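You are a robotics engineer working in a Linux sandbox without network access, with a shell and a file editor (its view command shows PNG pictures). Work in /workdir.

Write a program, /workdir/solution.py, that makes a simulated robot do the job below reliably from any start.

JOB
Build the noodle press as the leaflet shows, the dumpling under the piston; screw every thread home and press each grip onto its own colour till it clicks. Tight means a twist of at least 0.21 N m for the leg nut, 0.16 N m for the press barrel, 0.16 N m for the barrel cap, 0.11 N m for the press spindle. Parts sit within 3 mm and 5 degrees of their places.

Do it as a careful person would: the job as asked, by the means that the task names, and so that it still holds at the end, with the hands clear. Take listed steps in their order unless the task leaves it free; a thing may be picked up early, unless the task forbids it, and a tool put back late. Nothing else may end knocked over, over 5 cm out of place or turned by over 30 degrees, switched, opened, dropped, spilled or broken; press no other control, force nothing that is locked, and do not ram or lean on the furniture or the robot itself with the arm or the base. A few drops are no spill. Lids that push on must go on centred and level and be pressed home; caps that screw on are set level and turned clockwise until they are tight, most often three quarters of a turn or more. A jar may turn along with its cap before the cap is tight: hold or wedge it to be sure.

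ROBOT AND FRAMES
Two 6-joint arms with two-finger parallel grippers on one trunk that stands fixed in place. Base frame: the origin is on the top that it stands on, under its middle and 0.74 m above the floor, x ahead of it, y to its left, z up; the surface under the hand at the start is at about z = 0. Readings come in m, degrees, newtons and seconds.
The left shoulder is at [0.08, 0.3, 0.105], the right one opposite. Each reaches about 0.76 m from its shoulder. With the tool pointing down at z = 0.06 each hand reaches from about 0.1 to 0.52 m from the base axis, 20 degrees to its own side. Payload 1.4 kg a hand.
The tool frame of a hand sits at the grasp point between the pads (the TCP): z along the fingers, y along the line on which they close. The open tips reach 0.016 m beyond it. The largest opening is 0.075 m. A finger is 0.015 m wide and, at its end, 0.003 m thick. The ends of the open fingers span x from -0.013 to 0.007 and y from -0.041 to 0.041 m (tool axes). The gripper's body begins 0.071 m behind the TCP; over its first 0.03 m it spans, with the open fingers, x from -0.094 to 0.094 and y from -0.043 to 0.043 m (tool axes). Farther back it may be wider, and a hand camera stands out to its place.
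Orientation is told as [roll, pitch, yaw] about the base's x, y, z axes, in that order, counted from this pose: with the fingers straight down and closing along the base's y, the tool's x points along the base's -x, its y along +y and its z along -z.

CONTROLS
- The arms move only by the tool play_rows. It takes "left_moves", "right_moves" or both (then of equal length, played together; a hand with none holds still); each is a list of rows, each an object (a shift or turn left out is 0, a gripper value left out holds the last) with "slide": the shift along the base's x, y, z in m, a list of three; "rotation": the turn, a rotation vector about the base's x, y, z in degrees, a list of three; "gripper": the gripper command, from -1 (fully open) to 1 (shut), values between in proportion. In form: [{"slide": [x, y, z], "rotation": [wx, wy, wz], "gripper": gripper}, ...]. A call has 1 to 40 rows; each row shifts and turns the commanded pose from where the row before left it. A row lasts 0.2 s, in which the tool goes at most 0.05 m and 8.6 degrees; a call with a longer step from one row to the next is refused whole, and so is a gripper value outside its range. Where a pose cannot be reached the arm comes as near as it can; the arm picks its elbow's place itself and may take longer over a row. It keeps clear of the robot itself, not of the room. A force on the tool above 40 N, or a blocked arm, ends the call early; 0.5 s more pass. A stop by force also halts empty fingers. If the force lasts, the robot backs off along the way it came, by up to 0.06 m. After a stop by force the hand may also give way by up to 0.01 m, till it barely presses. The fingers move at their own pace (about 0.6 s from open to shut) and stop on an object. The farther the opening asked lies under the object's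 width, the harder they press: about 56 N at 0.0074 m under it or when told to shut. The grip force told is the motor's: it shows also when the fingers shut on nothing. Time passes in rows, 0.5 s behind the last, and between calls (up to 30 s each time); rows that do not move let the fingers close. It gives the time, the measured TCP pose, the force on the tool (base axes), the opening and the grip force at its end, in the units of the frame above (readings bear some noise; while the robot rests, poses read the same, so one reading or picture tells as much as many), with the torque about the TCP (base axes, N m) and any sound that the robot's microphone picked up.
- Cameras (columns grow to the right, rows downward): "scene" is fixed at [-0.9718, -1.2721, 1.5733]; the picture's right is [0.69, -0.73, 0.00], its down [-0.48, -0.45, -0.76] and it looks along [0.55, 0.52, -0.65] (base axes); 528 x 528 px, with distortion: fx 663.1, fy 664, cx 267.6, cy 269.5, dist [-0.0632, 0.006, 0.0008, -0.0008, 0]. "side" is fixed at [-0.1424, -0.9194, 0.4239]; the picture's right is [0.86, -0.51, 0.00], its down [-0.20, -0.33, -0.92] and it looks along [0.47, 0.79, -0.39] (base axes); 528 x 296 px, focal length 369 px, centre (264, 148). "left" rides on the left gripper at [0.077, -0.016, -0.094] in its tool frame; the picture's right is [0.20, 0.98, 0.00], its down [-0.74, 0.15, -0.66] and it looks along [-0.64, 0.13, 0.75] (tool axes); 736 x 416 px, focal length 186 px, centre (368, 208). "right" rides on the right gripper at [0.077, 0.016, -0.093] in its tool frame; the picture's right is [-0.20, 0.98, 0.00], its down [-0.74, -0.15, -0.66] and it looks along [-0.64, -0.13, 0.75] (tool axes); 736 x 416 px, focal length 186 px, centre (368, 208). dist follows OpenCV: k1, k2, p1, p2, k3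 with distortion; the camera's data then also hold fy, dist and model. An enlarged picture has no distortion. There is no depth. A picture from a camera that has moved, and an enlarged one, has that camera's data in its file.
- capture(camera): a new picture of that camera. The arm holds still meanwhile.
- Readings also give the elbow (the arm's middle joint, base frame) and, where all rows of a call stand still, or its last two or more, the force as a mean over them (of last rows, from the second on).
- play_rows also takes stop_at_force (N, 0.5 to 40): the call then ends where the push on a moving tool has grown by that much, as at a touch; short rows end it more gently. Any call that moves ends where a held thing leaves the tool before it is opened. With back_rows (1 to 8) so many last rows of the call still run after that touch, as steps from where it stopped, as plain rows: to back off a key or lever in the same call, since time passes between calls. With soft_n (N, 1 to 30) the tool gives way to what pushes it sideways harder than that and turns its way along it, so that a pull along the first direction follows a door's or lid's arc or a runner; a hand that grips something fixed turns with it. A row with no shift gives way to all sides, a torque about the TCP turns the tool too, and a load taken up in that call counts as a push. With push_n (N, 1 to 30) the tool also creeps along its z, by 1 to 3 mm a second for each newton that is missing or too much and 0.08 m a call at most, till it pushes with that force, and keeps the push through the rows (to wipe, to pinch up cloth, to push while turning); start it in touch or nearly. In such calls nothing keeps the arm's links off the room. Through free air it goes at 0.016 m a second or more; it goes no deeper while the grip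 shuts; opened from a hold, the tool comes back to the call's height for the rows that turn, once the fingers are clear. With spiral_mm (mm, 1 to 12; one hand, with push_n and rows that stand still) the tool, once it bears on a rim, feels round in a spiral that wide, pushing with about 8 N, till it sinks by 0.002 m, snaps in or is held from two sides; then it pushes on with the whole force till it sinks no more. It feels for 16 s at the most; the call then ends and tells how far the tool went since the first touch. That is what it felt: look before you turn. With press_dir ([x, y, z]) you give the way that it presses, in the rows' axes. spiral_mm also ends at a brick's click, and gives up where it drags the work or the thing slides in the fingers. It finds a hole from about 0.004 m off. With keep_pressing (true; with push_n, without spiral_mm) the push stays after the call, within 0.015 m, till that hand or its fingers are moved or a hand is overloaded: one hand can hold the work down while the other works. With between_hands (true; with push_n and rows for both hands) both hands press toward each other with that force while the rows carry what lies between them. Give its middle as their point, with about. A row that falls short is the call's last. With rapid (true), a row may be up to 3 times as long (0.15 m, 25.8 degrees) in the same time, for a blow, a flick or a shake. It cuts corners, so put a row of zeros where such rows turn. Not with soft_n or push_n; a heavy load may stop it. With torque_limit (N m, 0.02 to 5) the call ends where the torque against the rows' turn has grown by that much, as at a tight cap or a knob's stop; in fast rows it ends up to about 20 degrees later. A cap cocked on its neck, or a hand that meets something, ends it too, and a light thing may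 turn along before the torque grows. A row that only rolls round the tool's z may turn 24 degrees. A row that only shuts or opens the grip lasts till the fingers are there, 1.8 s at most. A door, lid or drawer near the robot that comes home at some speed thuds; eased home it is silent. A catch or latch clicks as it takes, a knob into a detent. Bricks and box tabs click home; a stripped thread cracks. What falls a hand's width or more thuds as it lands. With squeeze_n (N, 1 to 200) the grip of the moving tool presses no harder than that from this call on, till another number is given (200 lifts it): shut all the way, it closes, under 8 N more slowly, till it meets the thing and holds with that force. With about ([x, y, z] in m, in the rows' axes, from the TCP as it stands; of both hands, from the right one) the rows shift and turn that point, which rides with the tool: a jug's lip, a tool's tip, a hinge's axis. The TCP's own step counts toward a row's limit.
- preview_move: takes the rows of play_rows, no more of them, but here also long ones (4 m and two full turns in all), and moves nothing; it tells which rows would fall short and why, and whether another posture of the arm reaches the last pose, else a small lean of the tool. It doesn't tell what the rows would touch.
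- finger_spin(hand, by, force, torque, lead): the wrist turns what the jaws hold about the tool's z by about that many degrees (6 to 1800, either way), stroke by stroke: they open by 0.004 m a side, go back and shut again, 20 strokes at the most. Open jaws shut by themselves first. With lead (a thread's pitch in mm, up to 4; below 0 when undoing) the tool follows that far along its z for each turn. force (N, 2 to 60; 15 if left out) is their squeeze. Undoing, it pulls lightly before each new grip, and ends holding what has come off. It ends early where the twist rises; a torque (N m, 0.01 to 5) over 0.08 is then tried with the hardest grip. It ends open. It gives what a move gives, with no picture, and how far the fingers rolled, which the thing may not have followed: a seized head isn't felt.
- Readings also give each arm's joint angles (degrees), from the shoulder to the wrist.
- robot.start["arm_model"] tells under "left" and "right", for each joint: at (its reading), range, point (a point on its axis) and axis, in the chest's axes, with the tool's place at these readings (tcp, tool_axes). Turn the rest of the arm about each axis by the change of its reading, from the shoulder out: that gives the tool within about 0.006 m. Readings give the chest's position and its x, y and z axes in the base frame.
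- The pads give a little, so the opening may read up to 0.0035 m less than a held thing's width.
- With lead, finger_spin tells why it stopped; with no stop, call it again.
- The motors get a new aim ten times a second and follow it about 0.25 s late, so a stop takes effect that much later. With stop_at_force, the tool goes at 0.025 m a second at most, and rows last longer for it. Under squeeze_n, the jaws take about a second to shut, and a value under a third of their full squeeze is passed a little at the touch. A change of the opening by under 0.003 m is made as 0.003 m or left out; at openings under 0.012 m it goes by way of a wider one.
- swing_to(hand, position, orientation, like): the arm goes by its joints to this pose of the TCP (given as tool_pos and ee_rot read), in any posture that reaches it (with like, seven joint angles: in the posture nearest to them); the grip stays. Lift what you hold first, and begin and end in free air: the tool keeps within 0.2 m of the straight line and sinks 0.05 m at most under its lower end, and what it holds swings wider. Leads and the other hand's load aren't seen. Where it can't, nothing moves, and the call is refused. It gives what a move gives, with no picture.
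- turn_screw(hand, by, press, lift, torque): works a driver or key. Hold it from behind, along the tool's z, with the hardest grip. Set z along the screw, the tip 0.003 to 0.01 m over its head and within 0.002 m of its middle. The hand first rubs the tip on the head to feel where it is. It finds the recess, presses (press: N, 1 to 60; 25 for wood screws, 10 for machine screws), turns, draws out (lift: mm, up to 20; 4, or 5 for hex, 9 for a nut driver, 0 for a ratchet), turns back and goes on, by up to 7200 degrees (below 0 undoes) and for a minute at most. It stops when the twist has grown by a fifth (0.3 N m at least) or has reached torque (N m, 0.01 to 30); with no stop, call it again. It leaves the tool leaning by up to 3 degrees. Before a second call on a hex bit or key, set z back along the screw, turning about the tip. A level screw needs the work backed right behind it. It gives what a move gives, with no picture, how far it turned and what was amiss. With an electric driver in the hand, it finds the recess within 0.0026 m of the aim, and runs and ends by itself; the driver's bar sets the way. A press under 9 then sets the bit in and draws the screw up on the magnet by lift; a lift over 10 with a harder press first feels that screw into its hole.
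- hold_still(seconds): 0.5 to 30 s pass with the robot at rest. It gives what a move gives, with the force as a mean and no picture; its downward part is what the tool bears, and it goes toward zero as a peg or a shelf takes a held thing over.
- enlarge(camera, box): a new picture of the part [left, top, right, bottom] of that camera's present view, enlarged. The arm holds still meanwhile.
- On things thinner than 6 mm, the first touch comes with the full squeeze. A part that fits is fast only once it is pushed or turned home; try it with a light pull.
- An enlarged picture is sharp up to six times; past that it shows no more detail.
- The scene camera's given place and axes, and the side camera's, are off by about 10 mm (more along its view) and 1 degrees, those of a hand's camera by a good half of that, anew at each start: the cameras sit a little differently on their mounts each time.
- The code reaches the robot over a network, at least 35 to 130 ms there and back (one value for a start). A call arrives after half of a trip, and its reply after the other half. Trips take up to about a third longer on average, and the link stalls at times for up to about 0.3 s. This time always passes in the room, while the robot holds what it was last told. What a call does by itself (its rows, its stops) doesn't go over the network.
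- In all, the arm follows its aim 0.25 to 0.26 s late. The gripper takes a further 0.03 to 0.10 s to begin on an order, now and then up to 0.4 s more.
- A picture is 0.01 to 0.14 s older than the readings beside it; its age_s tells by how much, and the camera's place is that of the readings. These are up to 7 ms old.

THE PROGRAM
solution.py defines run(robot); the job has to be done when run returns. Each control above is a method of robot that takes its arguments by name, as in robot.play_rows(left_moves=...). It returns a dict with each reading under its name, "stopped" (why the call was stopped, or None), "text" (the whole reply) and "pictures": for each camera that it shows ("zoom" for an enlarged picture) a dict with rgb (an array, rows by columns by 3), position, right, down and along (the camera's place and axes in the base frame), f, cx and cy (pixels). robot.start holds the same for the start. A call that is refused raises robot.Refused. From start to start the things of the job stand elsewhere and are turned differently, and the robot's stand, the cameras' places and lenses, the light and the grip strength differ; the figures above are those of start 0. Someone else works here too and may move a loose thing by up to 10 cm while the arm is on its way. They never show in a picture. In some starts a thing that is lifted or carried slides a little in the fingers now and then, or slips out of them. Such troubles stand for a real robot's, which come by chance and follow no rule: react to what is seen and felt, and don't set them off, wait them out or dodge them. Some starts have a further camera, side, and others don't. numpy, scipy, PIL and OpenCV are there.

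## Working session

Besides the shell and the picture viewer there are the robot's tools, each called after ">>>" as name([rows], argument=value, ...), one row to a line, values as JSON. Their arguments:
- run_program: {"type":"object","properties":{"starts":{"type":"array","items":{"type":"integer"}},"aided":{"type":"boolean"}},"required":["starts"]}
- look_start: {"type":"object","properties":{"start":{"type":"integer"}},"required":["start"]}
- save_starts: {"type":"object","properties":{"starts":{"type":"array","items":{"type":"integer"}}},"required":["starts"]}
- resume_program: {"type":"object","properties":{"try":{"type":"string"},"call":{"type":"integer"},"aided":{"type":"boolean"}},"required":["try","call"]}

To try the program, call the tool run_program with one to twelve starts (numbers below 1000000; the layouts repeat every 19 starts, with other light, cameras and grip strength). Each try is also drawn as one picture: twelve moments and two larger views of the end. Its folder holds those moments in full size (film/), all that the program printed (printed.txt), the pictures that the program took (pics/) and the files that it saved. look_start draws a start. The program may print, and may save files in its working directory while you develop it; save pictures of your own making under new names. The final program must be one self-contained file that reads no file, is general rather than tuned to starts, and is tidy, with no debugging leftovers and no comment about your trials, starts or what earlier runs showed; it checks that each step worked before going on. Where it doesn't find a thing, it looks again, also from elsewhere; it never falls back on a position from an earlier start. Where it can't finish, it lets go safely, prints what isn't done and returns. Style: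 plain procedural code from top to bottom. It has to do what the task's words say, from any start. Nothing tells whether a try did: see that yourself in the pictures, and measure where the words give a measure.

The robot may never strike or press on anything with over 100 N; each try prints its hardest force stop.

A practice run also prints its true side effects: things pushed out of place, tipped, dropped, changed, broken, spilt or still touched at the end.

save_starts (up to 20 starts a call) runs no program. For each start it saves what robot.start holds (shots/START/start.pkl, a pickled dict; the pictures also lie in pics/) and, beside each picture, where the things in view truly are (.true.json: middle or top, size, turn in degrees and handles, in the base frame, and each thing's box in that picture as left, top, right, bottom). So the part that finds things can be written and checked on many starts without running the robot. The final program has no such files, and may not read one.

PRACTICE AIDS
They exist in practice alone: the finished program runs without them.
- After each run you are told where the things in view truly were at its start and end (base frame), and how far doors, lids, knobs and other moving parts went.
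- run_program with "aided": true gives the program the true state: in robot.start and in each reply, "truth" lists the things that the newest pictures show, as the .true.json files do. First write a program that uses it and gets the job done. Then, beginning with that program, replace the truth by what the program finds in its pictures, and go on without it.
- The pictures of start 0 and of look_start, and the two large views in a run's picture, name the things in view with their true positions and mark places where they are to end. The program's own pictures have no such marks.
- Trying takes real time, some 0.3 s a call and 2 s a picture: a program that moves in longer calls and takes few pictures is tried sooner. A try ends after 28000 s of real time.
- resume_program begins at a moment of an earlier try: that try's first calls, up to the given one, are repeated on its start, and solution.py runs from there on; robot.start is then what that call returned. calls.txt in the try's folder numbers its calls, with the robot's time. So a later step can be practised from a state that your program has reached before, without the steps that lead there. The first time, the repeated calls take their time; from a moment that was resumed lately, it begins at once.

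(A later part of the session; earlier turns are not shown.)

```bash
cd /workdir && sed -n 2030,2070p solution.py && sed -n 2535,2924p solution.py
```

```text
        lose(name)
    if name not in parts or length(miss_of(side, drawn_back(where(name) @ grasp, back))[:3]) > 0.02:
        raise Trouble("it is no longer where it was")
    if (name in rig["last seen"] or "grip" in name) and wrong_way_round(side, name):
        raise Trouble("it lies the other way round")
    path = pick_poses(name, where(name) @ grasp)[2::-1]
    room = clearance(side, joints_for(side, path), plan["gap"], skip=[name, OTHER[side]]).min()
    if room < (-5 if "crooked" in plan else -1.5) * MM:
        raise Trouble("something is in the hand's way")
    if not permitted(side, path, plan["gap"]):
        raise Trouble("the hand would come too near the robot's body")
    settle(side, drawn_back(where(name) @ grasp, back), 1.5 * MM)


def holds_fast(side):
    """Pulls lightly, step by step, till the hand stalls or has risen; tells whether the part has caught in its thread."""
    heights = []
    while len(heights) < 3 or heights[-1] - heights[-3] > 1.3 * MM:
        slide_to(side, raised((2.5 + 0.6 * min(rig["unrest"], 2)) * MM) @ where(side), 0.1, touch=True)
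        heights.append(where(side)[2, 3])
        if heights[-1] - heights[0] > 4 * MM:
            return False
    slide_to(side, raised(-1 * MM) @ where(side), 0.1, touch=True)
    return True


def comes_free(side, name):
    """Whether the part that has just been gripped can be lifted; the hand lets go of one that is fast in its thread."""
    holder, rest = rig["last rest"][name]
    if kind_of(name) not in ("nut", "cap", "spindle") or holder not in rig["done"] or not holds_fast(side):
        return True
    let_go(side, name, holder)
    believe(name, raised(rest[2, 3]) @ spin(2, heading(rest)), spread(0.3, 2, 0.3, 3), holder)
    return False


def take(name, plan):
    """Picks the part up as planned."""
    side, grasp, lift = plan["side"], plan["grasp"], lift_of(name)
    approach(name, plan)
    if slide_to(side, drawn_back(where(name) @ grasp, 0.008), 0.4) or length(arms[side]["force"]) > 18:
        swing_back(side, name, plan)
        height = height_in_thread(side, name, holder, seat)
        if rig["unscrewed"] > 4.3 * MM:
            height = max(height, rig["unscrewed"])
        done, _ = wind(side, name, plan["sweep"], 0.7, gap=0, squeeze_n=200, torque_limit=0.2 if height > 1.2 * MM else 2)
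        rig["unscrewed"] = height - done * pitch_of(name)
        if rig["unscrewed"] > 6.8 * MM:
            grip_part(side, name, plan)
            slide_to(side, raised(OVER_DUMPLING - 5 * MM) @ where(side), 0.15)
            doubt(name, spread(0.5, 1.5, 1, 1))
            check_held(side, name, inspect(side, name)[0])
            return side
    raise Trouble("it does not come off")


# ---------------------------------------------------------------- the job

STEPS = (  # the leaflet's order: each part, what it goes on, and its seat's height there in mm
    ("dish", "base", 14), ("leg 1", "base", 14), ("leg 2", "base", 14), ("leg 3", "base", 14), ("plate", "base", 84.4),
    ("nut 1", "leg 1", 80.4), ("nut 2", "leg 2", 80.4), ("nut 3", "leg 3", 80.4), ("die", "plate", 10),
    ("barrel", "plate", 10), ("dumpling", "barrel", 3), ("piston", "barrel", 39), ("cap", "barrel", 68),
    ("spindle", "cap", 6), ("red grip", "spindle", 61.3), ("green grip", "spindle", 61.3))
PINCH_GAP = 0.06
PINCHED = 0.0364
TOPPLING = {"cap": (57, 52), "nut": (25, 1)}  # to be stood up these are let go aslant: by so many degrees, so many mm high
HANDY = 1.7
ATTEMPTS = (*range(10), *range(1, 10))  # two rounds; the later in a round, the more the plans are varied


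def seats_of(name, height):
    """The poses in its holder's frame at which the part is in place."""
    if "grip" in name:
        return pose([PIN_X[name.split()[0]] * MM, 0, height * MM]) @ likenesses(name)
    if "leg" not in name:
        return raised(height * MM) @ likenesses("nut" if name in ("spindle", "dumpling") else name)
    sockets = spin(2, LEG_ANGLES) @ pose([0.08, 0, height * MM])
    taken = [belief["value"][other][:2, 3] for other in rig["done"] if "leg" in other]
    return np.concatenate([socket @ likenesses(name) for socket in sockets
                           if all(length(socket[:2, 3] - place) > 0.03 for place in taken)])


def seat_under(name, holder, seats):
    """The seat on which the part sits, or in whose thread; None if it is elsewhere."""
    offsets = inverse(where(holder) @ seats) @ where(name)
    best = np.argmin(length(offsets[:, :3, 3]) + 0.01 * np.abs(heading(offsets)))
    centred = length(offsets[best, :2, 3]) < (4 if name in ("dish", "dumpling") else 2.5) * MM
    if kind_of(name) in THREADS:
        highest = ENTRIES[kind_of(name)][0] + (2.5 if name == "spindle" else 0.5)
    elif name == "piston" and rig["unrest"] > 1:
        highest = 14  # one that keeps standing too high is taken to rest on a tumbled dumpling
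    else:
        highest = 10 if "grip" in name else 2.5
    entered = offsets[best, 2, 3] < highest * MM
    return seats[best] if centred and entered and lean(offsets[best]) < 5 * DEG else None


def goals_of(name, holder, seats):
    """Where the hand has to take the part, from how far above it comes, and how far it then has to turn it."""
    mouth, release = ENTRIES[kind_of(name)][:2]
    sweep = {"nut": 30, "barrel": 60, "cap": 60, "spindle": 30}.get(kind_of(name), 0) * DEG
    return where(holder) @ seats @ raised(release * MM), (mouth - release + 12) * MM, sweep


def plan_from(name, frame, goals):
    """The plan to take the part to the goals, if it lay at this pose."""
    value, parent = belief["value"][name], belief["parent"][name]
    belief["value"][name], belief["parent"][name] = frame, None
    plan = plan_move(name, *goals)
    belief["value"][name], belief["parent"][name] = value, parent
    return plan


def handy_rests(name, goals, limit):
    """Poses on the table, each with those that look the same, from which the part can be taken handily to the goals."""
    places = free_places(name, [nearest_arm(middle_of(name)), nearest_arm(where("base")[:3, 3])])
    fallen = lean(where(name) @ likenesses(name)).min() > 25 * DEG
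    tips = [tip for tip in TIPS[kind_of(name)] if tip == 0 or fallen and tip * DEG < max(100 * DEG, lean(where(name)) + 0.3)]
    tips = tips or TIPS[kind_of(name)]
    for number, place in enumerate(places[:80:2]):
        rests = [frame for tip, frame in resting_poses(name, True) if tip == tips[number % len(tips)]]
        rest = rests[chance.integers(len(rests))]
        onward = plan_from(name, pose(place) @ rest, goals)
        if onward and onward["placing"] < min(limit, HANDY + 0.1 * number) and onward["cost"] < 2 * HANDY + 0.1 * number:
            leans = (0, -9, 9) if lean(rest) > 45 * DEG and name != "spindle" else (0,)
            frames = [pose(place) @ on_table(name, pose(axes=rest[:3, :3]) @ spin(0, one * DEG)) for one in leans]
            if kind_of(name) in TOPPLING and lean(where(name)) > 60 * DEG > lean(rest):
                slant, height = TOPPLING[kind_of(name)]
                ways = pose(place + height * MM * UP) @ spin(2, np.arange(0, 360, 30) * DEG)
                frames = ways @ on_table(name, spin(0, slant * DEG))
            yield np.concatenate([frame @ likenesses(name) for frame in frames])


def plan_shift(name, goals, limit, depth=2):
    """A plan, with its poses, to set the part down where it can be taken on to the goals, if need be by more shifts."""
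    plans, beyond_reach = [], []
    for _, frames in zip(range(10), handy_rests(name, goals, limit)):
        plan = plan_move(name, frames, 0.02)
        if plan and plan["cost"] < 2 * HANDY:
            return plan, frames
        plans += [(plan, frames)] if plan else []
        beyond_reach.append(frames)
    if depth and beyond_reach and not plans:
        return plan_shift(name, (np.concatenate(beyond_reach[:3]), 0.02), np.inf, depth - 1)
    return min(plans, key=lambda one: one[0]["cost"], default=(None, None))


def bring(name, holder, seats):
    """Gets the part into a hand and over one of its seats; tells the arm and that seat."""
    plan = plan_move(name, *goals_of(name, holder, seats))
    for shifts in range(4):
        if plan and plan["cost"] + plan["placing"] < (3 + shifts) * HANDY and plan["placing"] < (1 + shifts / 2) * HANDY:
            break
        shift, frames = plan_shift(name, goals_of(name, holder, seats), plan["placing"] - 0.7 if plan else np.inf)
        if shift:
            take(name, shift)
            set_down(shift["side"], name, frames)
        elif plan:
            break
        elif look_from_elsewhere(nearest_arm(middle_of(name)), name) < SEEN:
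            lose(name)
            raise Trouble("it is no longer where it was")
        else:
            rescue = plan_rescue(name)
            take(name, rescue)
            put_aside(rescue["side"], name)
        plan = plan_move(name, *goals_of(name, holder, seats))
    if plan is None:
        raise Trouble("no grasp was found")
    take(name, plan)
    if name == "dumpling" and lean(belief["value"][name]) < np.pi / 2:
        turn_round(name)
    for _ in range(3):
        in_hand = belief["value"][name]
        seat = seats[hover(plan["side"], name, *goals_of(name, holder, seats))]
        look_at_fit(plan["side"], name, holder, seat)
        if length(twist_of(inverse(in_hand) @ belief["value"][name])[3:]) < 8 * DEG:
            break
    return plan["side"], seat


def come_to_pinch(name):
    """Brings a level hand before a grip, to have one finger over it and the other under the bar; tells the arm and grasp."""
    ways = spin(2, np.arange(0, 360, 7.5) * DEG)[:, None] @ spin(0, np.array([90, -90]) * DEG)
    grasps = (raised(10 * MM) @ ways @ pose(-PAD / 2)).reshape(-1, 4, 4)
    paths = pick_poses(name, where(name) @ grasps)[:3]
    costs = np.array([path_cost(side, paths) + crowding(side, paths, PINCH_GAP) for side in SIDES])
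    costs += rig["unrest"] * chance.random(costs.shape)
    for arm, way in zip(*np.unravel_index(np.argsort(costs, axis=None)[:20], costs.shape)):
        side = SIDES[arm]
        if costs[arm, way] < np.inf and permitted(side, paths[::-1, way], PINCH_GAP):
            park(OTHER[side])
            set_gap(side, PINCH_GAP, squeeze_n=200)
            if travel(side, joints_for(side, paths[2, way])):
                return side, grasps[way]
    raise Trouble("the hand can't get at it")


def press_home(name):
    """Squeezes a grip down its pin till it clicks, and with that hold makes sure that the spindle is still tight."""
    side, grasp = come_to_pinch(name)
    grips = [other for other in parts if belief["parent"][other] == "spindle"]
    for back in (0.03, 0.0):
        if max(inspect(side, "spindle", *grips)) < SEEN:
            confirm(side, name)
            raise Trouble("it does not show well")
        slide_to(side, drawn_back(where(name) @ grasp, back), 0.3)
        settle(side, drawn_back(where(name) @ grasp, back), 1 * MM + back / 30)
    set_gap(side, 0)
    if abs(arms[side]["gap"] - PINCHED) < 3 * MM:
        tighten(side, "spindle", 8 * NIP, 0.33)
    set_gap(side, PINCH_GAP)
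    doubt(name, spread(0.1, 3, 0.5, 0))
    draw_back(side)
    confirm(side, name)
    if not rig["clicked"]:
        raise Trouble("it did not click")


def lowest_release(side, name, frame):
    """The lowest tool pose over the dumpling's place at which the opening fingers stay clear of the barrel."""
    tools = tool_for(name, frame @ raised(np.arange(52, 64, 0.5) * MM))
    free = clearance(side, joints_for(side, tools), release_gap(name, arms[side]["held width"])) > 1.5 * MM
    return tools[np.argmax(np.r_[free[:-1], True])]


def put_in(name, holder, seats):
    """Takes the part as far into its place as the hand can, and lets go; tells the arm."""
    rig["clicked"] = False
    side, seat = bring(name, holder, seats)
    if "grip" in name and wrong_way_round(side, holder):
        raise Trouble("the pins stand the other way round")
    if not enter(side, name, holder, seat):
        raise Trouble("it did not go in")
    if name == "dumpling":
        settle(side, lowest_release(side, name, where(holder) @ seat))
    let_go(side, name, holder)
    doubt("base", spread(0.4, 0, 0, 0.2))
    fall = miss_of(name, where(holder) @ seat)[2] / MM - ENTRIES[kind_of(name)][1]
    doubt(name, spread(3, max(1.5, 0.7 * fall), 2, 2))
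    note_coaxial(name, holder, seat)
    if name == "dumpling":
        believe(name, seat, spread(2, 0.5, 0.5, 1), holder)
    if kind_of(name) not in THREADS:
        draw_back(side)
    if name != "dumpling":
        confirm(side, name)
    return side


def lies_askew(side, name):
    """Looks down the barrel, twice if in doubt, whether the dumpling has tumbled or has landed off the middle."""
    match = look_from_elsewhere(side, name)
    if match < 0.9 or length(belief["value"][name][:2, 3]) > 1.8 * MM:
        match = max(match, look_from_elsewhere(side, name))
    return match < 0.75 or length(belief["value"][name][:2, 3]) > 2.3 * MM


def keep_off(name, holder, seats):
    """While a part is missing, keeps the hands high over the table and away from where it may stand on the press."""
    model, missing = shape_of(name), name not in parts
    middles = apply(where(holder) @ seats @ raised(ENTRIES[kind_of(name)][1] * MM), model["middle"])
    rig["unseen"] = [np.r_[middle, model["radius"]] for middle in np.unique(middles.round(2), axis=0) if missing]
    rig["floor"] = 0.1 * missing


def find_press():
    """Looks where the press stands, which a hand may have dragged; what is built is still where it was put."""
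    for name, seated in rig["done"].items():
        turned_on = spin(2, heading(inverse(seated) @ belief["value"][name]))
        add_part(name, seated @ turned_on, spread(0.4, 0.4, 0.4, 2), belief["parent"][name])
    for slack in (1.5, 4, 8):
        doubt("base", spread(slack, 0, 0, 0.7 * slack))
        side = fresh_view(nearest_arm(middle_of("base")), "base")
        if side and spot_press(side) > 0.65:
            return


def find(name, holder, seats):
    """Looks for a part that is not where it was: where it may have dropped back or in, then all over the table."""
    last = rig["last seen"].get(name, where("base"))[:3, 3]
    seat = seats[np.argmin(length((where(holder) @ seats)[:, :3, 3] - last))]
    guesses = [(holder, seat @ raised(ENTRIES[kind_of(name)][1] * MM * (kind_of(name) in THREADS)))]
    reach, views = 0.1 + 0.12 * rig["unrest"], round(2 + 5 * rig["unrest"])
    for parent, frame in guesses + [rig["last rest"][name]] if name in rig["last rest"] else ():
        if name not in parts and length(((where(parent) @ frame)[:3, 3] - last)[:2]) < reach:
            add_part(name, frame, np.clip(4 * rig["unrest"] - 1, 1, 6) * spread(2, 1, 1.5, 3), parent)
            if look_from_elsewhere(nearest_arm(last), name) < SEEN + 0.15:
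                del parts[name]
    if name in parts:
        return
    if not explore([name], last * [1, 1, 0], reach, views, fallen=True) and not comb(name, last * [1, 1, 0], 3):
        if name != "dumpling" or length((last - middle_of(holder))[:2]) > 0.03:
            raise Trouble("it was not found")
        add_part(name, seat, spread(2, 0.5, 0.5, 1), holder)
        return
    side = fresh_view(nearest_arm(middle_of(name)), name)
    match = inspect(side, name)[0] if side else 1.0
    if (inspect(side, name)[0] if side and wrong_way_round(side, name) else match) < SEEN + 0.1:
        del parts[name]
        raise Trouble("what was taken for it is something else")


def recover():
    """Frees both hands after a step that went wrong; a part that is stuck is left where it is."""
    for side in SIDES:
        if arms[side].get("calibrated"):
            spot_press(side)
        for name in held_by(side):
            shows_in_hand(side, name, inspect(side, name)[0])
            if arms[side]["knocks"] > 1:
                lose(name)
        withdraw(side)
        for name in held_by(side):
            put_aside(side, name)


def install(name, holder, seats):
    """Does one step of the leaflet."""
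    side = nearest_arm(middle_of("base"))
    if seat_under(name, holder, seats) is None:
        side = put_in(name, holder, seats)
    seat = seat_under(name, holder, seats)
    if seat is None:
        raise Trouble("it does not sit in its place")
    attach(name, holder)
    if kind_of(name) in THREADS:
        screw_home(side, name, holder, seat)
    if "grip" in name:
        press_home(name)
    if name == "dumpling":
        rig["askew"] = lies_askew(side, name)
    if name == "piston":
        rig["askew"] = miss_of(name, where(holder) @ seat)[2] > 3.5 * MM
    rig["done"][name] = belief["value"][name]


def remove(name, holder, seats):
    """Takes the barrel or the dumpling off the press, if it is still there, and sets it down on the table."""
    seat = seat_under(name, holder, seats)
    if name == "barrel" and seat is not None:
        put_aside(screw_off(name, holder, seat), name)
    elif length((middle_of(name) - where("base")[:3, 3])[:2]) < 0.03:
        attach(name, holder)
        shift, frames = plan_shift(name, goals_of(name, holder, seats), np.inf)
        plan = shift or plan_rescue(name)
        take(name, plan)
        if shift:
            set_down(plan["side"], name, frames)
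        else:
            put_aside(plan["side"], name)


def persist(work, name, holder, height):
    """Does some work on a part and its seat, trying again after any trouble; tells whether it is done."""
    for attempt in ATTEMPTS:
        rig["unrest"] = 0.4 * attempt
        try:
            if attempt:
                recover()
            seats = seats_of(name, height)
            keep_off(name, holder, seats)
            if attempt:
                find_press()
            if name not in parts:
                find(name, holder, seats)
            elif attempt and belief["parent"][name] == holder:
                doubt(name, spread(1, 1, 1, 2))
                look_from_elsewhere(nearest_arm(middle_of("base")), name)
            keep_off(name, holder, seats)
            work(name, holder, seats)
            return True
        except Exception as trouble:
            print(f"{name}: {trouble}")
    return False


def empty_barrel():
    """Takes the barrel off, as no finger reaches down in it, and the dumpling out; tells whether that worked."""
    print("dumpling: it has landed askew")
    if rig["done"].pop("piston", None) is not None and not persist(remove, "piston", "barrel", 39):
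        return False
    del rig["done"]["barrel"], rig["done"]["dumpling"]
    rig["unscrewed"] = 0.0
    add_part("dumpling", raised(3 * MM), spread(2, 0.5, 0.5, 1), "die")
    return persist(remove, "barrel", "plate", 10) and persist(remove, "dumpling", "die", 3)


def build(redos):
    """Does the steps that are left, in their order."""
    for name, holder, height in STEPS:
        if name not in rig["done"] and not persist(install, name, holder, height) and "grip" not in name:
            return
        if name in ("dumpling", "piston") and rig["askew"] and redos:
            build(redos - 1 if empty_barrel() else 0)
            return


def leave():
    """Sets down what is still held and takes both hands away from the press."""
    for _ in range(3):
        try:
            recover()
            if all([park(side) for side in SIDES]):
                return
        except Exception as trouble:
            print(f"leaving: {trouble}")


def get_ready():
    """Takes stock, anew after any trouble; tells whether that worked."""
    for attempt in range(6):
        try:
            if attempt:
                recover()
            else:
                lift_hands()
            take_stock()
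            return True
        except Exception as trouble:
            print(f"looking round: {trouble}")
    return False


def run(robot):
    wake(robot)
    if get_ready():
        build(redos=8)
    leave()
    missing = [name for name, _, _ in STEPS if name not in rig["done"]]
    print("Not done: " + ", ".join(missing) if missing else "The press is built.")
```

>>> run_program(starts=[230,231,232,233,234,235,236,237,238,239])

```text
start 230: the program ran to its end; ended at 2461 s after 1501 calls; force stops 0; side effects: none; picture: runs/114_start230/film.png
truly, at the start (base frame, m): press base middle [0.188, -0.054, 0.018], turned 107.0 degrees; noodle dish middle [0.168, 0.456, 0.014], turned -174.0 degrees; press leg middle [0.411, -0.177, 0.054], turned -81.0 degrees; press leg middle [0.419, -0.226, 0.054], turned -81.0 degrees; press leg middle [0.427, -0.276, 0.054], turned -81.0 degrees; press top plate middle [0.255, 0.209, 0.009], turned 97.0 degrees; noodle die middle [0.441, 0.003, 0.008], turned 168.0 degrees; rice dumpling middle [0.516, 0.412, 0.018], turned 87.0 degrees; press piston middle [0.155, -0.424, 0.015], turned -28.0 degrees; leg nut middle [0.343, -0.241, 0.007], turned -87.0 degrees; leg nut middle [0.164, -0.274, 0.007], turned -24.0 degrees; leg nut middle [0.428, -0.44, 0.007], turned -16.0 degrees; press barrel middle [0.332, 0.402, 0.039], turned 110.0 degrees; barrel cap middle [0.306, -0.463, 0.014], turned -24.0 degrees; press spindle middle [0.437, -0.335, 0.046], turned 9.0 degrees; red spindle grip middle [0.254, -0.279, 0.011], turned 138.0 degrees
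truly, at the end (base frame, m): press base middle [0.188, -0.054, 0.018], turned 107.0 degrees; noodle dish middle [0.188, -0.053, 0.028], turned 73.0 degrees; press leg middle [0.246, -0.109, 0.062], turned -45.0 degrees; press leg middle [0.206, 0.024, 0.062], turned -15.0 degrees; press leg middle [0.111, -0.078, 0.062], turned 16.0 degrees; press top plate middle [0.169, -0.06, 0.092], turned 107.0 degrees; noodle die middle [0.188, -0.054, 0.101], turned -176.0 degrees; rice dumpling middle [0.188, -0.052, 0.115], turned -19.0 degrees; press piston middle [0.188, -0.054, 0.148], turned 30.0 degrees; leg nut middle [0.246, -0.109, 0.101], turned -67.0 degrees; leg nut middle [0.206, 0.024, 0.101], turned 174.0 degrees; leg nut middle [0.111, -0.078, 0.101], turned 60.0 degrees; press barrel middle [0.188, -0.054, 0.133], turned -167.0 degrees; barrel cap middle [0.188, -0.054, 0.176], turned 92.0 degrees; press spindle middle [0.188, -0.054, 0.208], turned 62.0 degrees; red spindle grip middle [0.168, -0.092, 0.243], turned -122.0 degrees
die: its place can't be reached with this grasp
dumpling: it has landed askew
barrel: it is no longer where it was
dumpling: it has landed askew
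The press is built.

start 231: the program ran to its end; ended at 2003 s after 1260 calls; force stops 0; side effects: none; picture: runs/114_start231/film.png
truly, at the start (base frame, m): press base middle [0.344, -0.236, 0.018], turned -89.0 degrees; noodle dish middle [0.22, 0.23, 0.014], turned 76.0 degrees; press leg middle [0.445, -0.4, 0.054], turned -89.0 degrees; press leg middle [0.446, -0.45, 0.054], turned -89.0 degrees; press leg middle [0.447, -0.5, 0.054], turned -89.0 degrees; press top plate middle [0.247, 0.005, 0.009], turned 31.0 degrees; noodle die middle [0.159, -0.435, 0.008], turned -107.0 degrees; rice dumpling middle [0.468, -0.027, 0.021], turned -27.0 degrees; press piston middle [0.306, -0.444, 0.015], turned 9.0 degrees; leg nut middle [0.148, -0.2, 0.007], turned 99.0 degrees; leg nut middle [0.519, -0.354, 0.007], turned 122.0 degrees; leg nut middle [0.222, -0.563, 0.007], turned 158.0 degrees; press barrel middle [0.462, 0.187, 0.039], turned 35.0 degrees; barrel cap middle [0.479, -0.651, 0.014], turned -177.0 degrees; press spindle middle [0.449, -0.56, 0.046], turned 1.0 degrees; red spindle grip middle [0.636, -0.511, 0.011], turned -79.0 degrees
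truly, at the end (base frame, m): press base middle [0.344, -0.236, 0.018], turned -89.0 degrees; noodle dish middle [0.346, -0.235, 0.028], turned 2.0 degrees; press leg middle [0.303, -0.167, 0.062], turned -62.0 degrees; press leg middle [0.424, -0.234, 0.062], turned -91.0 degrees; press leg middle [0.306, -0.306, 0.062], turned -121.0 degrees; press top plate middle [0.334, -0.219, 0.092], turned 31.0 degrees; noodle die middle [0.345, -0.235, 0.101], turned 0.0 degrees; rice dumpling middle [0.346, -0.235, 0.115], turned -27.0 degrees; press piston middle [0.345, -0.237, 0.148], turned 53.0 degrees; leg nut middle [0.306, -0.306, 0.101], turned 98.0 degrees; leg nut middle [0.303, -0.167, 0.101], turned 147.0 degrees; leg nut middle [0.424, -0.234, 0.101], turned -158.0 degrees; press barrel middle [0.345, -0.236, 0.133], turned -15.0 degrees; barrel cap middle [0.345, -0.236, 0.176], turned -99.0 degrees; press spindle middle [0.345, -0.236, 0.208], turned 27.0 degrees; red spindle grip middle [0.307, -0.255, 0.243], turned -156.0 degrees
cap: it is no longer where it was
The press is built.

start 232: the program ran to its end; ended at 2133 s after 1260 calls; force stops 0; side effects: none; picture: runs/114_start232/film.png
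truly, at the start (base frame, m): press base middle [0.341, -0.137, 0.018], turned -85.0 degrees; noodle dish middle [0.337, 0.381, 0.014], turned 35.0 degrees; press leg middle [0.43, -0.305, 0.054], turned -94.0 degrees; press leg middle [0.427, -0.355, 0.054], turned -94.0 degrees; press leg middle [0.424, -0.405, 0.054], turned -94.0 degrees; press top plate middle [0.286, 0.081, 0.009], turned 95.0 degrees; noodle die middle [0.176, -0.429, 0.008], turned -28.0 degrees; rice dumpling middle [0.55, 0.286, 0.018], turned -144.0 degrees; press piston middle [0.167, -0.337, 0.015], turned -21.0 degrees; leg nut middle [0.165, -0.158, 0.007], turned -106.0 degrees; leg nut middle [0.155, -0.544, 0.007], turned 112.0 degrees; leg nut middle [0.244, -0.34, 0.007], turned -13.0 degrees; press barrel middle [0.564, 0.189, 0.039], turned 46.0 degrees; barrel cap middle [0.311, -0.65, 0.014], turned -116.0 degrees; press spindle middle [0.42, -0.465, 0.046], turned -4.0 degrees; red spindle grip middle [0.526, -0.526, 0.011], turned -40.0 degrees
truly, at the end (base frame, m): press base middle [0.341, -0.131, 0.018], turned -89.0 degrees; noodle dish middle [0.342, -0.129, 0.028], turned -29.0 degrees; press leg middle [0.3, -0.062, 0.062], turned -61.0 degrees; press leg middle [0.301, -0.2, 0.062], turned -122.0 degrees; press leg middle [0.421, -0.129, 0.062], turned -90.0 degrees; press top plate middle [0.33, -0.113, 0.092], turned 31.0 degrees; noodle die middle [0.341, -0.131, 0.101], turned 23.0 degrees; rice dumpling middle [0.339, -0.131, 0.115], turned 93.0 degrees; press piston middle [0.341, -0.129, 0.148], turned 120.0 degrees; leg nut middle [0.301, -0.2, 0.101], turned 156.0 degrees; leg nut middle [0.3, -0.062, 0.101], turned -144.0 degrees; leg nut middle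 [0.421, -0.129, 0.101], turned -20.0 degrees; press barrel middle [0.34, -0.13, 0.133], turned 108.0 degrees; barrel cap middle [0.34, -0.13, 0.176], turned -7.0 degrees; press spindle middle [0.34, -0.13, 0.208], turned 34.0 degrees; red spindle grip middle [0.305, -0.154, 0.243], turned -163.0 degrees
dumpling: it has landed askew
barrel: it slipped out of the hand
The press is built.

start 233: the program ran to its end; ended at 2587 s after 1540 calls; force stops 0; side effects: none; picture: runs/114_start233/film.png
truly, at the start (base frame, m): press base middle [0.318, -0.158, 0.018], turned -94.0 degrees; noodle dish middle [0.41, 0.27, 0.014], turned 161.0 degrees; press leg middle [0.404, -0.359, 0.054], turned -92.0 degrees; press leg middle [0.402, -0.409, 0.054], turned -92.0 degrees; press leg middle [0.399, -0.459, 0.054], turned -92.0 degrees; press top plate middle [0.329, 0.099, 0.009], turned -171.0 degrees; noodle die middle [0.483, -0.108, 0.008], turned 168.0 degrees; rice dumpling middle [0.473, 0.008, 0.018], turned -119.0 degrees; press piston middle [0.274, -0.422, 0.015], turned -62.0 degrees; leg nut middle [0.321, -0.322, 0.007], turned 72.0 degrees; leg nut middle [0.482, -0.201, 0.007], turned -42.0 degrees; leg nut middle [0.475, -0.583, 0.007], turned -58.0 degrees; press barrel middle [0.589, 0.18, 0.039], turned 101.0 degrees; barrel cap middle [0.497, -0.378, 0.014], turned -124.0 degrees; press spindle middle [0.397, -0.519, 0.046], turned -2.0 degrees; red spindle grip middle [0.142, -0.155, 0.011], turned -94.0 degrees
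truly, at the end (base frame, m): press base middle [0.318, -0.158, 0.018], turned -94.0 degrees; noodle dish middle [0.319, -0.157, 0.028], turned 5.0 degrees; press leg middle [0.283, -0.086, 0.062], turned -67.0 degrees; press leg middle [0.398, -0.164, 0.062], turned -96.0 degrees; press leg middle [0.273, -0.224, 0.062], turned -37.0 degrees; press top plate middle [0.306, -0.174, 0.092], turned 146.0 degrees; noodle die middle [0.317, -0.158, 0.101], turned -165.0 degrees; rice dumpling middle [0.319, -0.157, 0.115], turned 9.0 degrees; press piston middle [0.318, -0.158, 0.148], turned -35.0 degrees; leg nut middle [0.283, -0.086, 0.101], turned 107.0 degrees; leg nut middle [0.398, -0.164, 0.101], turned -40.0 degrees; leg nut middle [0.273, -0.224, 0.101], turned -15.0 degrees; press barrel middle [0.317, -0.157, 0.133], turned 99.0 degrees; barrel cap middle [0.317, -0.157, 0.176], turned -53.0 degrees; press spindle middle [0.317, -0.157, 0.208], turned 33.0 degrees; red spindle grip middle [0.282, -0.18, 0.243], turned -149.0 degrees
dumpling: it has landed askew
dumpling: it has landed askew
dumpling: it is no longer where it was
dumpling: it slipped out of the hand
The press is built.

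start 234: the program ran to its end; ended at 3026 s after 1713 calls; force stops 0; side effects: none; picture: runs/114_start234/film.png
truly, at the start (base frame, m): press base middle [0.292, 0.064, 0.018], turned -2.0 degrees; noodle dish middle [0.272, 0.449, 0.014], turned 176.0 degrees; press leg middle [0.485, -0.113, 0.054], turned -95.0 degrees; press leg middle [0.481, -0.163, 0.054], turned -95.0 degrees; press leg middle [0.477, -0.213, 0.054], turned -95.0 degrees; press top plate middle [0.338, 0.281, 0.009], turned -90.0 degrees; noodle die middle [0.218, -0.394, 0.008], turned -174.0 degrees; rice dumpling middle [0.479, 0.143, 0.018], turned 88.0 degrees; press piston middle [0.188, -0.164, 0.015], turned 31.0 degrees; leg nut middle [0.379, -0.349, 0.007], turned 6.0 degrees; leg nut middle [0.496, 0.055, 0.007], turned -172.0 degrees; leg nut middle [0.298, -0.245, 0.007], turned -127.0 degrees; press barrel middle [0.419, 0.447, 0.039], turned -114.0 degrees; barrel cap middle [0.306, -0.13, 0.014], turned -172.0 degrees; press spindle middle [0.473, -0.273, 0.046], turned -5.0 degrees; red spindle grip middle [0.081, -0.149, 0.011], turned -158.0 degrees
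truly, at the end (base frame, m): press base middle [0.293, 0.064, 0.018], turned -2.0 degrees; noodle dish middle [0.292, 0.063, 0.028], turned 81.0 degrees; press leg middle [0.222, 0.026, 0.062], turned -64.0 degrees; press leg middle [0.361, 0.022, 0.062], turned -34.0 degrees; press leg middle [0.295, 0.144, 0.062], turned 86.0 degrees; press top plate middle [0.31, 0.054, 0.092], turned -122.0 degrees; noodle die middle [0.294, 0.064, 0.101], turned -132.0 degrees; rice dumpling middle [0.294, 0.064, 0.115], turned 153.0 degrees; press piston middle [0.293, 0.064, 0.148], turned 56.0 degrees; leg nut middle [0.361, 0.022, 0.101], turned 65.0 degrees; leg nut middle [0.222, 0.026, 0.101], turned 162.0 degrees; leg nut middle [0.295, 0.144, 0.101], turned -27.0 degrees; press barrel middle [0.293, 0.064, 0.133], turned 46.0 degrees; barrel cap middle [0.293, 0.064, 0.176], turned -106.0 degrees; press spindle middle [0.293, 0.064, 0.208], turned 82.0 degrees; red spindle grip middle [0.287, 0.023, 0.243], turned -116.0 degrees
dumpling: it has landed askew
dumpling: it has landed askew
dumpling: it has landed askew
The press is built.

start 235: the program ran to its end; ended at 3296 s after 1998 calls; force stops 0; side effects: none; picture: runs/114_start235/film.png
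truly, at the start (base frame, m): press base middle [0.319, 0.268, 0.018], turned -88.0 degrees; noodle dish middle [0.265, 0.692, 0.014], turned 65.0 degrees; press leg middle [0.465, 0.051, 0.054], turned -77.0 degrees; press leg middle [0.476, 0.002, 0.054], turned -77.0 degrees; press leg middle [0.487, -0.047, 0.054], turned -77.0 degrees; press top plate middle [0.327, 0.476, 0.009], turned -94.0 degrees; noodle die middle [0.495, 0.231, 0.008], turned -6.0 degrees; rice dumpling middle [0.422, 0.75, 0.018], turned 80.0 degrees; press piston middle [0.161, 0.238, 0.015], turned -66.0 degrees; leg nut middle [0.217, 0.074, 0.007], turned -170.0 degrees; leg nut middle [0.178, 0.414, 0.007], turned 17.0 degrees; leg nut middle [0.077, -0.047, 0.007], turned 56.0 degrees; press barrel middle [0.538, 0.637, 0.039], turned -92.0 degrees; barrel cap middle [0.367, -0.011, 0.014], turned -23.0 degrees; press spindle middle [0.501, -0.105, 0.046], turned 13.0 degrees; red spindle grip middle [0.171, -0.228, 0.011], turned -138.0 degrees
truly, at the end (base frame, m): press base middle [0.319, 0.268, 0.018], turned -88.0 degrees; noodle dish middle [0.32, 0.269, 0.028], turned -31.0 degrees; press leg middle [0.399, 0.271, 0.062], turned -90.0 degrees; press leg middle [0.282, 0.197, 0.062], turned -30.0 degrees; press leg middle [0.277, 0.335, 0.062], turned 120.0 degrees; press top plate middle [0.339, 0.269, 0.092], turned -88.0 degrees; noodle die middle [0.319, 0.268, 0.101], turned -20.0 degrees; rice dumpling middle [0.318, 0.266, 0.115], turned 73.0 degrees; press piston middle [0.318, 0.268, 0.148], turned 41.0 degrees; leg nut middle [0.277, 0.335, 0.101], turned -122.0 degrees; leg nut middle [0.399, 0.271, 0.101], turned -6.0 degrees; leg nut middle [0.282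, 0.197, 0.101], turned 104.0 degrees; press barrel middle [0.319, 0.268, 0.133], turned -60.0 degrees; barrel cap middle [0.319, 0.268, 0.176], turned 43.0 degrees; press spindle middle [0.319, 0.268, 0.208], turned 4.0 degrees; red spindle grip middle [0.277, 0.265, 0.243], turned -178.0 degrees
dumpling: it slipped out of the hand
dumpling: it has landed askew
dumpling: it is no longer where it was
dumpling: it has landed askew
dumpling: it has landed askew
dumpling: it has landed askew
barrel: it slipped out of the hand
The press is built.

start 236: the program ran to its end; ended at 2643 s after 1643 calls; force stops 0; side effects: none; picture: runs/114_start236/film.png
truly, at the start (base frame, m): press base middle [0.183, -0.01, 0.018], turned -13.0 degrees; noodle dish middle [0.259, 0.495, 0.014], turned 80.0 degrees; press leg middle [0.437, -0.056, 0.054], turned -100.0 degrees; press leg middle [0.429, -0.106, 0.054], turned -100.0 degrees; press leg middle [0.421, -0.155, 0.054], turned -100.0 degrees; press top plate middle [0.23, 0.254, 0.009], turned -168.0 degrees; noodle die middle [0.294, -0.248, 0.008], turned 36.0 degrees; rice dumpling middle [0.421, 0.221, 0.018], turned 17.0 degrees; press piston middle [0.388, -0.388, 0.015], turned 59.0 degrees; leg nut middle [0.251, -0.42, 0.007], turned -34.0 degrees; leg nut middle [0.39, 0.105, 0.007], turned -152.0 degrees; leg nut middle [0.289, -0.362, 0.007], turned 78.0 degrees; press barrel middle [0.611, 0.433, 0.039], turned 106.0 degrees; barrel cap middle [0.613, -0.283, 0.014], turned 179.0 degrees; press spindle middle [0.411, -0.214, 0.046], turned -10.0 degrees; red spindle grip middle [0.528, -0.198, 0.011], turned 35.0 degrees
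truly, at the end (base frame, m): press base middle [0.184, -0.009, 0.018], turned -14.0 degrees; noodle dish middle [0.184, -0.01, 0.028], turned -49.0 degrees; press leg middle [0.241, -0.065, 0.062], turned -46.0 degrees; press leg middle [0.107, -0.031, 0.062], turned 13.0 degrees; press leg middle [0.203, 0.068, 0.062], turned -15.0 degrees; press top plate middle [0.164, -0.015, 0.092], turned 106.0 degrees; noodle die middle [0.185, -0.01, 0.101], turned 86.0 degrees; rice dumpling middle [0.184, -0.009, 0.115], turned -11.0 degrees; press piston middle [0.184, -0.009, 0.148], turned 141.0 degrees; leg nut middle [0.107, -0.031, 0.101], turned 97.0 degrees; leg nut middle [0.241, -0.065, 0.101], turned -180.0 degrees; leg nut middle [0.203, 0.068, 0.101], turned 152.0 degrees; press barrel middle [0.184, -0.01, 0.133], turned -117.0 degrees; barrel cap middle [0.184, -0.01, 0.176], turned 99.0 degrees; press spindle middle [0.184, -0.01, 0.208], turned 75.0 degrees; red spindle grip middle [0.173, -0.05, 0.243], turned -140.0 degrees
nut 1: it is no longer where it was
dumpling: it has landed askew
cap: it is not where it was put
cap: it was not found
cap: it is fast in its thread already
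cap: it is not where it was put
cap: it is not where it was put
The press is built.

start 237: the program ran to its end; ended at 2175 s after 1322 calls; force stops 0; side effects: none; picture: runs/114_start237/film.png
truly, at the start (base frame, m): press base middle [0.369, -0.254, 0.018], turned 98.0 degrees; noodle dish middle [0.158, 0.192, 0.014], turned 90.0 degrees; press leg middle [0.339, -0.416, 0.054], turned -72.0 degrees; press leg middle [0.354, -0.464, 0.054], turned -72.0 degrees; press leg middle [0.37, -0.511, 0.054], turned -72.0 degrees; press top plate middle [0.291, -0.018, 0.009], turned -67.0 degrees; noodle die middle [0.088, -0.537, 0.008], turned 22.0 degrees; rice dumpling middle [0.526, 0.063, 0.018], turned -63.0 degrees; press piston middle [0.178, -0.584, 0.015], turned -113.0 degrees; leg nut middle [0.421, -0.65, 0.007], turned -172.0 degrees; leg nut middle [0.133, -0.237, 0.007], turned -26.0 degrees; leg nut middle [0.214, -0.453, 0.007], turned -164.0 degrees; press barrel middle [0.412, 0.262, 0.039], turned 95.0 degrees; barrel cap middle [0.141, -0.387, 0.014], turned -96.0 degrees; press spindle middle [0.388, -0.568, 0.046], turned 18.0 degrees; red spindle grip middle [0.15, -0.676, 0.011], turned -155.0 degrees
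truly, at the end (base frame, m): press base middle [0.369, -0.253, 0.018], turned 98.0 degrees; noodle dish middle [0.37, -0.255, 0.028], turned -27.0 degrees; press leg middle [0.29, -0.265, 0.062], turned -84.0 degrees; press leg middle [0.399, -0.179, 0.062], turned -25.0 degrees; press leg middle [0.418, -0.316, 0.062], turned 36.0 degrees; press top plate middle [0.381, -0.269, 0.092], turned -142.0 degrees; noodle die middle [0.368, -0.254, 0.101], turned 104.0 degrees; rice dumpling middle [0.369, -0.253, 0.115], turned -170.0 degrees; press piston middle [0.369, -0.254, 0.148], turned -40.0 degrees; leg nut middle [0.418, -0.316, 0.101], turned -164.0 degrees; leg nut middle [0.399, -0.179, 0.101], turned -62.0 degrees; leg nut middle [0.29, -0.265, 0.101], turned -118.0 degrees; press barrel middle [0.369, -0.254, 0.133], turned 86.0 degrees; barrel cap middle [0.369, -0.254, 0.176], turned -102.0 degrees; press spindle middle [0.369, -0.254, 0.208], turned 17.0 degrees; red spindle grip middle [0.328, -0.266, 0.243], turned -166.0 degrees
looking round: the rack with the legs and the spindle was not found
looking round: the rack with the legs and the spindle was not found
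cap: the hand would come too near the robot's body
The press is built.

start 238: the program ran to its end; ended at 1758 s after 1054 calls; force stops 0; side effects: none; picture: runs/114_start238/film.png
truly, at the start (base frame, m): press base middle [0.337, 0.294, 0.018], turned -94.0 degrees; noodle dish middle [0.32, 0.724, 0.014], turned -78.0 degrees; press leg middle [0.444, 0.122, 0.054], turned -92.0 degrees; press leg middle [0.442, 0.072, 0.054], turned -92.0 degrees; press leg middle [0.44, 0.022, 0.054], turned -92.0 degrees; press top plate middle [0.264, 0.514, 0.009], turned -75.0 degrees; noodle die middle [0.235, 0.09, 0.008], turned 77.0 degrees; rice dumpling middle [0.425, 0.45, 0.018], turned 50.0 degrees; press piston middle [0.308, -0.237, 0.015], turned -94.0 degrees; leg nut middle [0.471, -0.103, 0.007], turned -20.0 degrees; leg nut middle [0.336, -0.137, 0.007], turned 100.0 degrees; leg nut middle [0.221, -0.131, 0.007], turned 137.0 degrees; press barrel middle [0.452, 0.749, 0.039], turned 156.0 degrees; barrel cap middle [0.299, -0.06, 0.014], turned 97.0 degrees; press spindle middle [0.438, -0.038, 0.046], turned -2.0 degrees; red spindle grip middle [0.552, -0.008, 0.011], turned 152.0 degrees
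truly, at the end (base frame, m): press base middle [0.338, 0.294, 0.018], turned -94.0 degrees; noodle dish middle [0.338, 0.292, 0.028], turned 164.0 degrees; press leg middle [0.417, 0.289, 0.062], turned -96.0 degrees; press leg middle [0.302, 0.365, 0.062], turned -66.0 degrees; press leg middle [0.293, 0.227, 0.062], turned -126.0 degrees; press top plate middle [0.357, 0.293, 0.092], turned -93.0 degrees; noodle die middle [0.337, 0.294, 0.101], turned 117.0 degrees; rice dumpling middle [0.338, 0.294, 0.115], turned 49.0 degrees; press piston middle [0.338, 0.294, 0.148], turned -38.0 degrees; leg nut middle [0.293, 0.227, 0.101], turned -27.0 degrees; leg nut middle [0.302, 0.365, 0.101], turned 167.0 degrees; leg nut middle [0.417, 0.289, 0.101], turned -165.0 degrees; press barrel middle [0.337, 0.294, 0.133], turned 119.0 degrees; barrel cap middle [0.337, 0.294, 0.176], turned -178.0 degrees; press spindle middle [0.337, 0.294, 0.208], turned 16.0 degrees; red spindle grip middle [0.297, 0.282, 0.243], turned -159.0 degrees
The press is built.

start 239: the program ran to its end; ended at 659 s after 1196 calls; force stops 0; side effects: none; picture: runs/114_start239/film.png
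truly, at the start (base frame, m): press base middle [0.365, -0.27, 0.018], turned 178.0 degrees; noodle dish middle [0.146, 0.163, 0.014], turned -179.0 degrees; press leg middle [0.474, -0.433, 0.054], turned -110.0 degrees; press leg middle [0.457, -0.48, 0.054], turned -110.0 degrees; press leg middle [0.44, -0.528, 0.054], turned -110.0 degrees; press top plate middle [0.316, -0.014, 0.009], turned -88.0 degrees; noodle die middle [0.146, -0.131, 0.008], turned -150.0 degrees; rice dumpling middle [0.499, -0.094, 0.018], turned 168.0 degrees; press piston middle [0.207, -0.332, 0.015], turned 112.0 degrees; leg nut middle [0.201, -0.203, 0.007], turned 9.0 degrees; leg nut middle [0.272, -0.568, 0.007], turned -146.0 degrees; leg nut middle [0.238, -0.51, 0.007], turned -97.0 degrees; press barrel middle [0.407, 0.195, 0.039], turned 148.0 degrees; barrel cap middle [0.316, -0.484, 0.014], turned -44.0 degrees; press spindle middle [0.42, -0.584, 0.046], turned -20.0 degrees; red spindle grip middle [0.127, -0.588, 0.011], turned -117.0 degrees
truly, at the end (base frame, m): press base middle [0.365, -0.27, 0.018], turned 178.0 degrees; noodle dish middle [0.146, 0.163, 0.014], turned -179.0 degrees; press leg middle [0.474, -0.433, 0.054], turned -110.0 degrees; press leg middle [0.457, -0.48, 0.054], turned -110.0 degrees; press leg middle [0.44, -0.528, 0.054], turned -110.0 degrees; press top plate middle [0.316, -0.014, 0.009], turned -88.0 degrees; noodle die middle [0.146, -0.131, 0.008], turned -150.0 degrees; rice dumpling middle [0.499, -0.094, 0.018], turned 168.0 degrees; press piston middle [0.207, -0.332, 0.015], turned 112.0 degrees; leg nut middle [0.201, -0.203, 0.007], turned 9.0 degrees; leg nut middle [0.272, -0.568, 0.007], turned -146.0 degrees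; leg nut middle [0.238, -0.51, 0.007], turned -97.0 degrees; press barrel middle [0.407, 0.195, 0.039], turned 148.0 degrees; barrel cap middle [0.316, -0.484, 0.014], turned -44.0 degrees; press spindle middle [0.42, -0.584, 0.046], turned -20.0 degrees; red spindle grip middle [0.127, -0.588, 0.011], turned -117.0 degrees
dish: what was taken for it is something else
dish: what was taken for it is something else
dish: no grasp was found
dish: no grasp was found
dish: no grasp was found
dish: no grasp was found
dish: no grasp was found
dish: no grasp was found
dish: no grasp was found
dish: no grasp was found
dish: no grasp was found
dish: no grasp was found
dish: no grasp was found
dish: no grasp was found
dish: no grasp was found
dish: no grasp was found
dish: no grasp was found
dish: no grasp was found
dish: no grasp was found
Not done: dish, leg 1, leg 2, leg 3, plate, nut 1, nut 2, nut 3, die, barrel, dumpling, piston, cap, spindle, red grip, green grip
```

```bash
cd /workdir; ls runs/114_start239 runs/114_start239/pics | head -80; head -60 runs/114_start239/calls.txt | cut -c1-160
```

```text
runs/114_start239:
calls.txt
film
film.png
pics
printed.txt
solution.py

runs/114_start239/pics:
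000_left.json
000_left.png
000_right.json
000_right.png
000_scene.json
000_scene.png
000_side.json
000_side.png
006_left.json
006_left.png
010_right.json
010_right.png
011_zoom.json
011_zoom.png
014_right.json
014_right.png
015_zoom.json
015_zoom.png
017_right.json
017_right.png
018_zoom.json
018_zoom.png
021_right.json
021_right.png
022_zoom.json
022_zoom.png
024_right.json
024_right.png
025_zoom.json
025_zoom.png
029_right.json
029_right.png
030_zoom.json
030_zoom.png
034_right.json
034_right.png
035_zoom.json
035_zoom.png
038_right.json
038_right.png
039_zoom.json
039_zoom.png
041_right.json
041_right.png
042_zoom.json
042_zoom.png
046_left.json
046_left.png
047_zoom.json
047_zoom.png
050_left.json
050_left.png
051_zoom.json
051_zoom.png
053_left.json
053_left.png
054_zoom.json
054_zoom.png
057_left.json
057_left.png
058_zoom.json
058_zoom.png
060_left.json
060_left.png
061_zoom.json
061_zoom.png
064_left.json
064_left.png
065_zoom.json
065_zoom.png
069_left.json
1 1.4 s play_rows
2 4.1 s play_rows
3 5.5 s play_rows
4 7.7 s play_rows
5 7.8 s capture
6 11.7 s play_rows
7 14.4 s play_rows
8 14.6 s capture
9 14.9 s enlarge
10 18.6 s play_rows
11 18.7 s capture
12 18.9 s enlarge
13 21.3 s play_rows
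14 21.4 s capture
15 21.7 s enlarge
16 23.9 s play_rows
17 24.0 s capture
18 24.2 s enlarge
19 27.2 s play_rows
20 27.4 s capture
21 27.6 s enlarge
22 32.9 s play_rows
23 34.5 s play_rows
24 34.6 s capture
25 34.9 s enlarge
26 37.3 s play_rows
27 38.7 s play_rows
28 38.9 s capture
29 39.1 s enlarge
30 44.0 s play_rows
31 44.1 s capture
32 44.3 s enlarge
33 47.5 s play_rows
34 47.6 s capture
35 47.9 s enlarge
36 51.2 s play_rows
37 55.6 s play_rows
38 55.8 s capture
39 56.0 s enlarge
40 58.2 s play_rows
41 58.3 s capture
42 58.5 s enlarge
43 61.0 s play_rows
44 61.1 s capture
45 61.4 s enlarge
46 64.3 s play_rows
47 64.4 s capture
48 64.7 s enlarge
49 68.1 s play_rows
50 68.3 s capture
51 68.5 s enlarge
52 71.8 s play_rows
53 71.9 s capture
54 72.2 s enlarge
55 77.0 s play_rows
56 79.2 s play_rows
57 79.4 s capture
58 79.7 s enlarge
59 84.8 s play_rows
60 84.9 s capture
```

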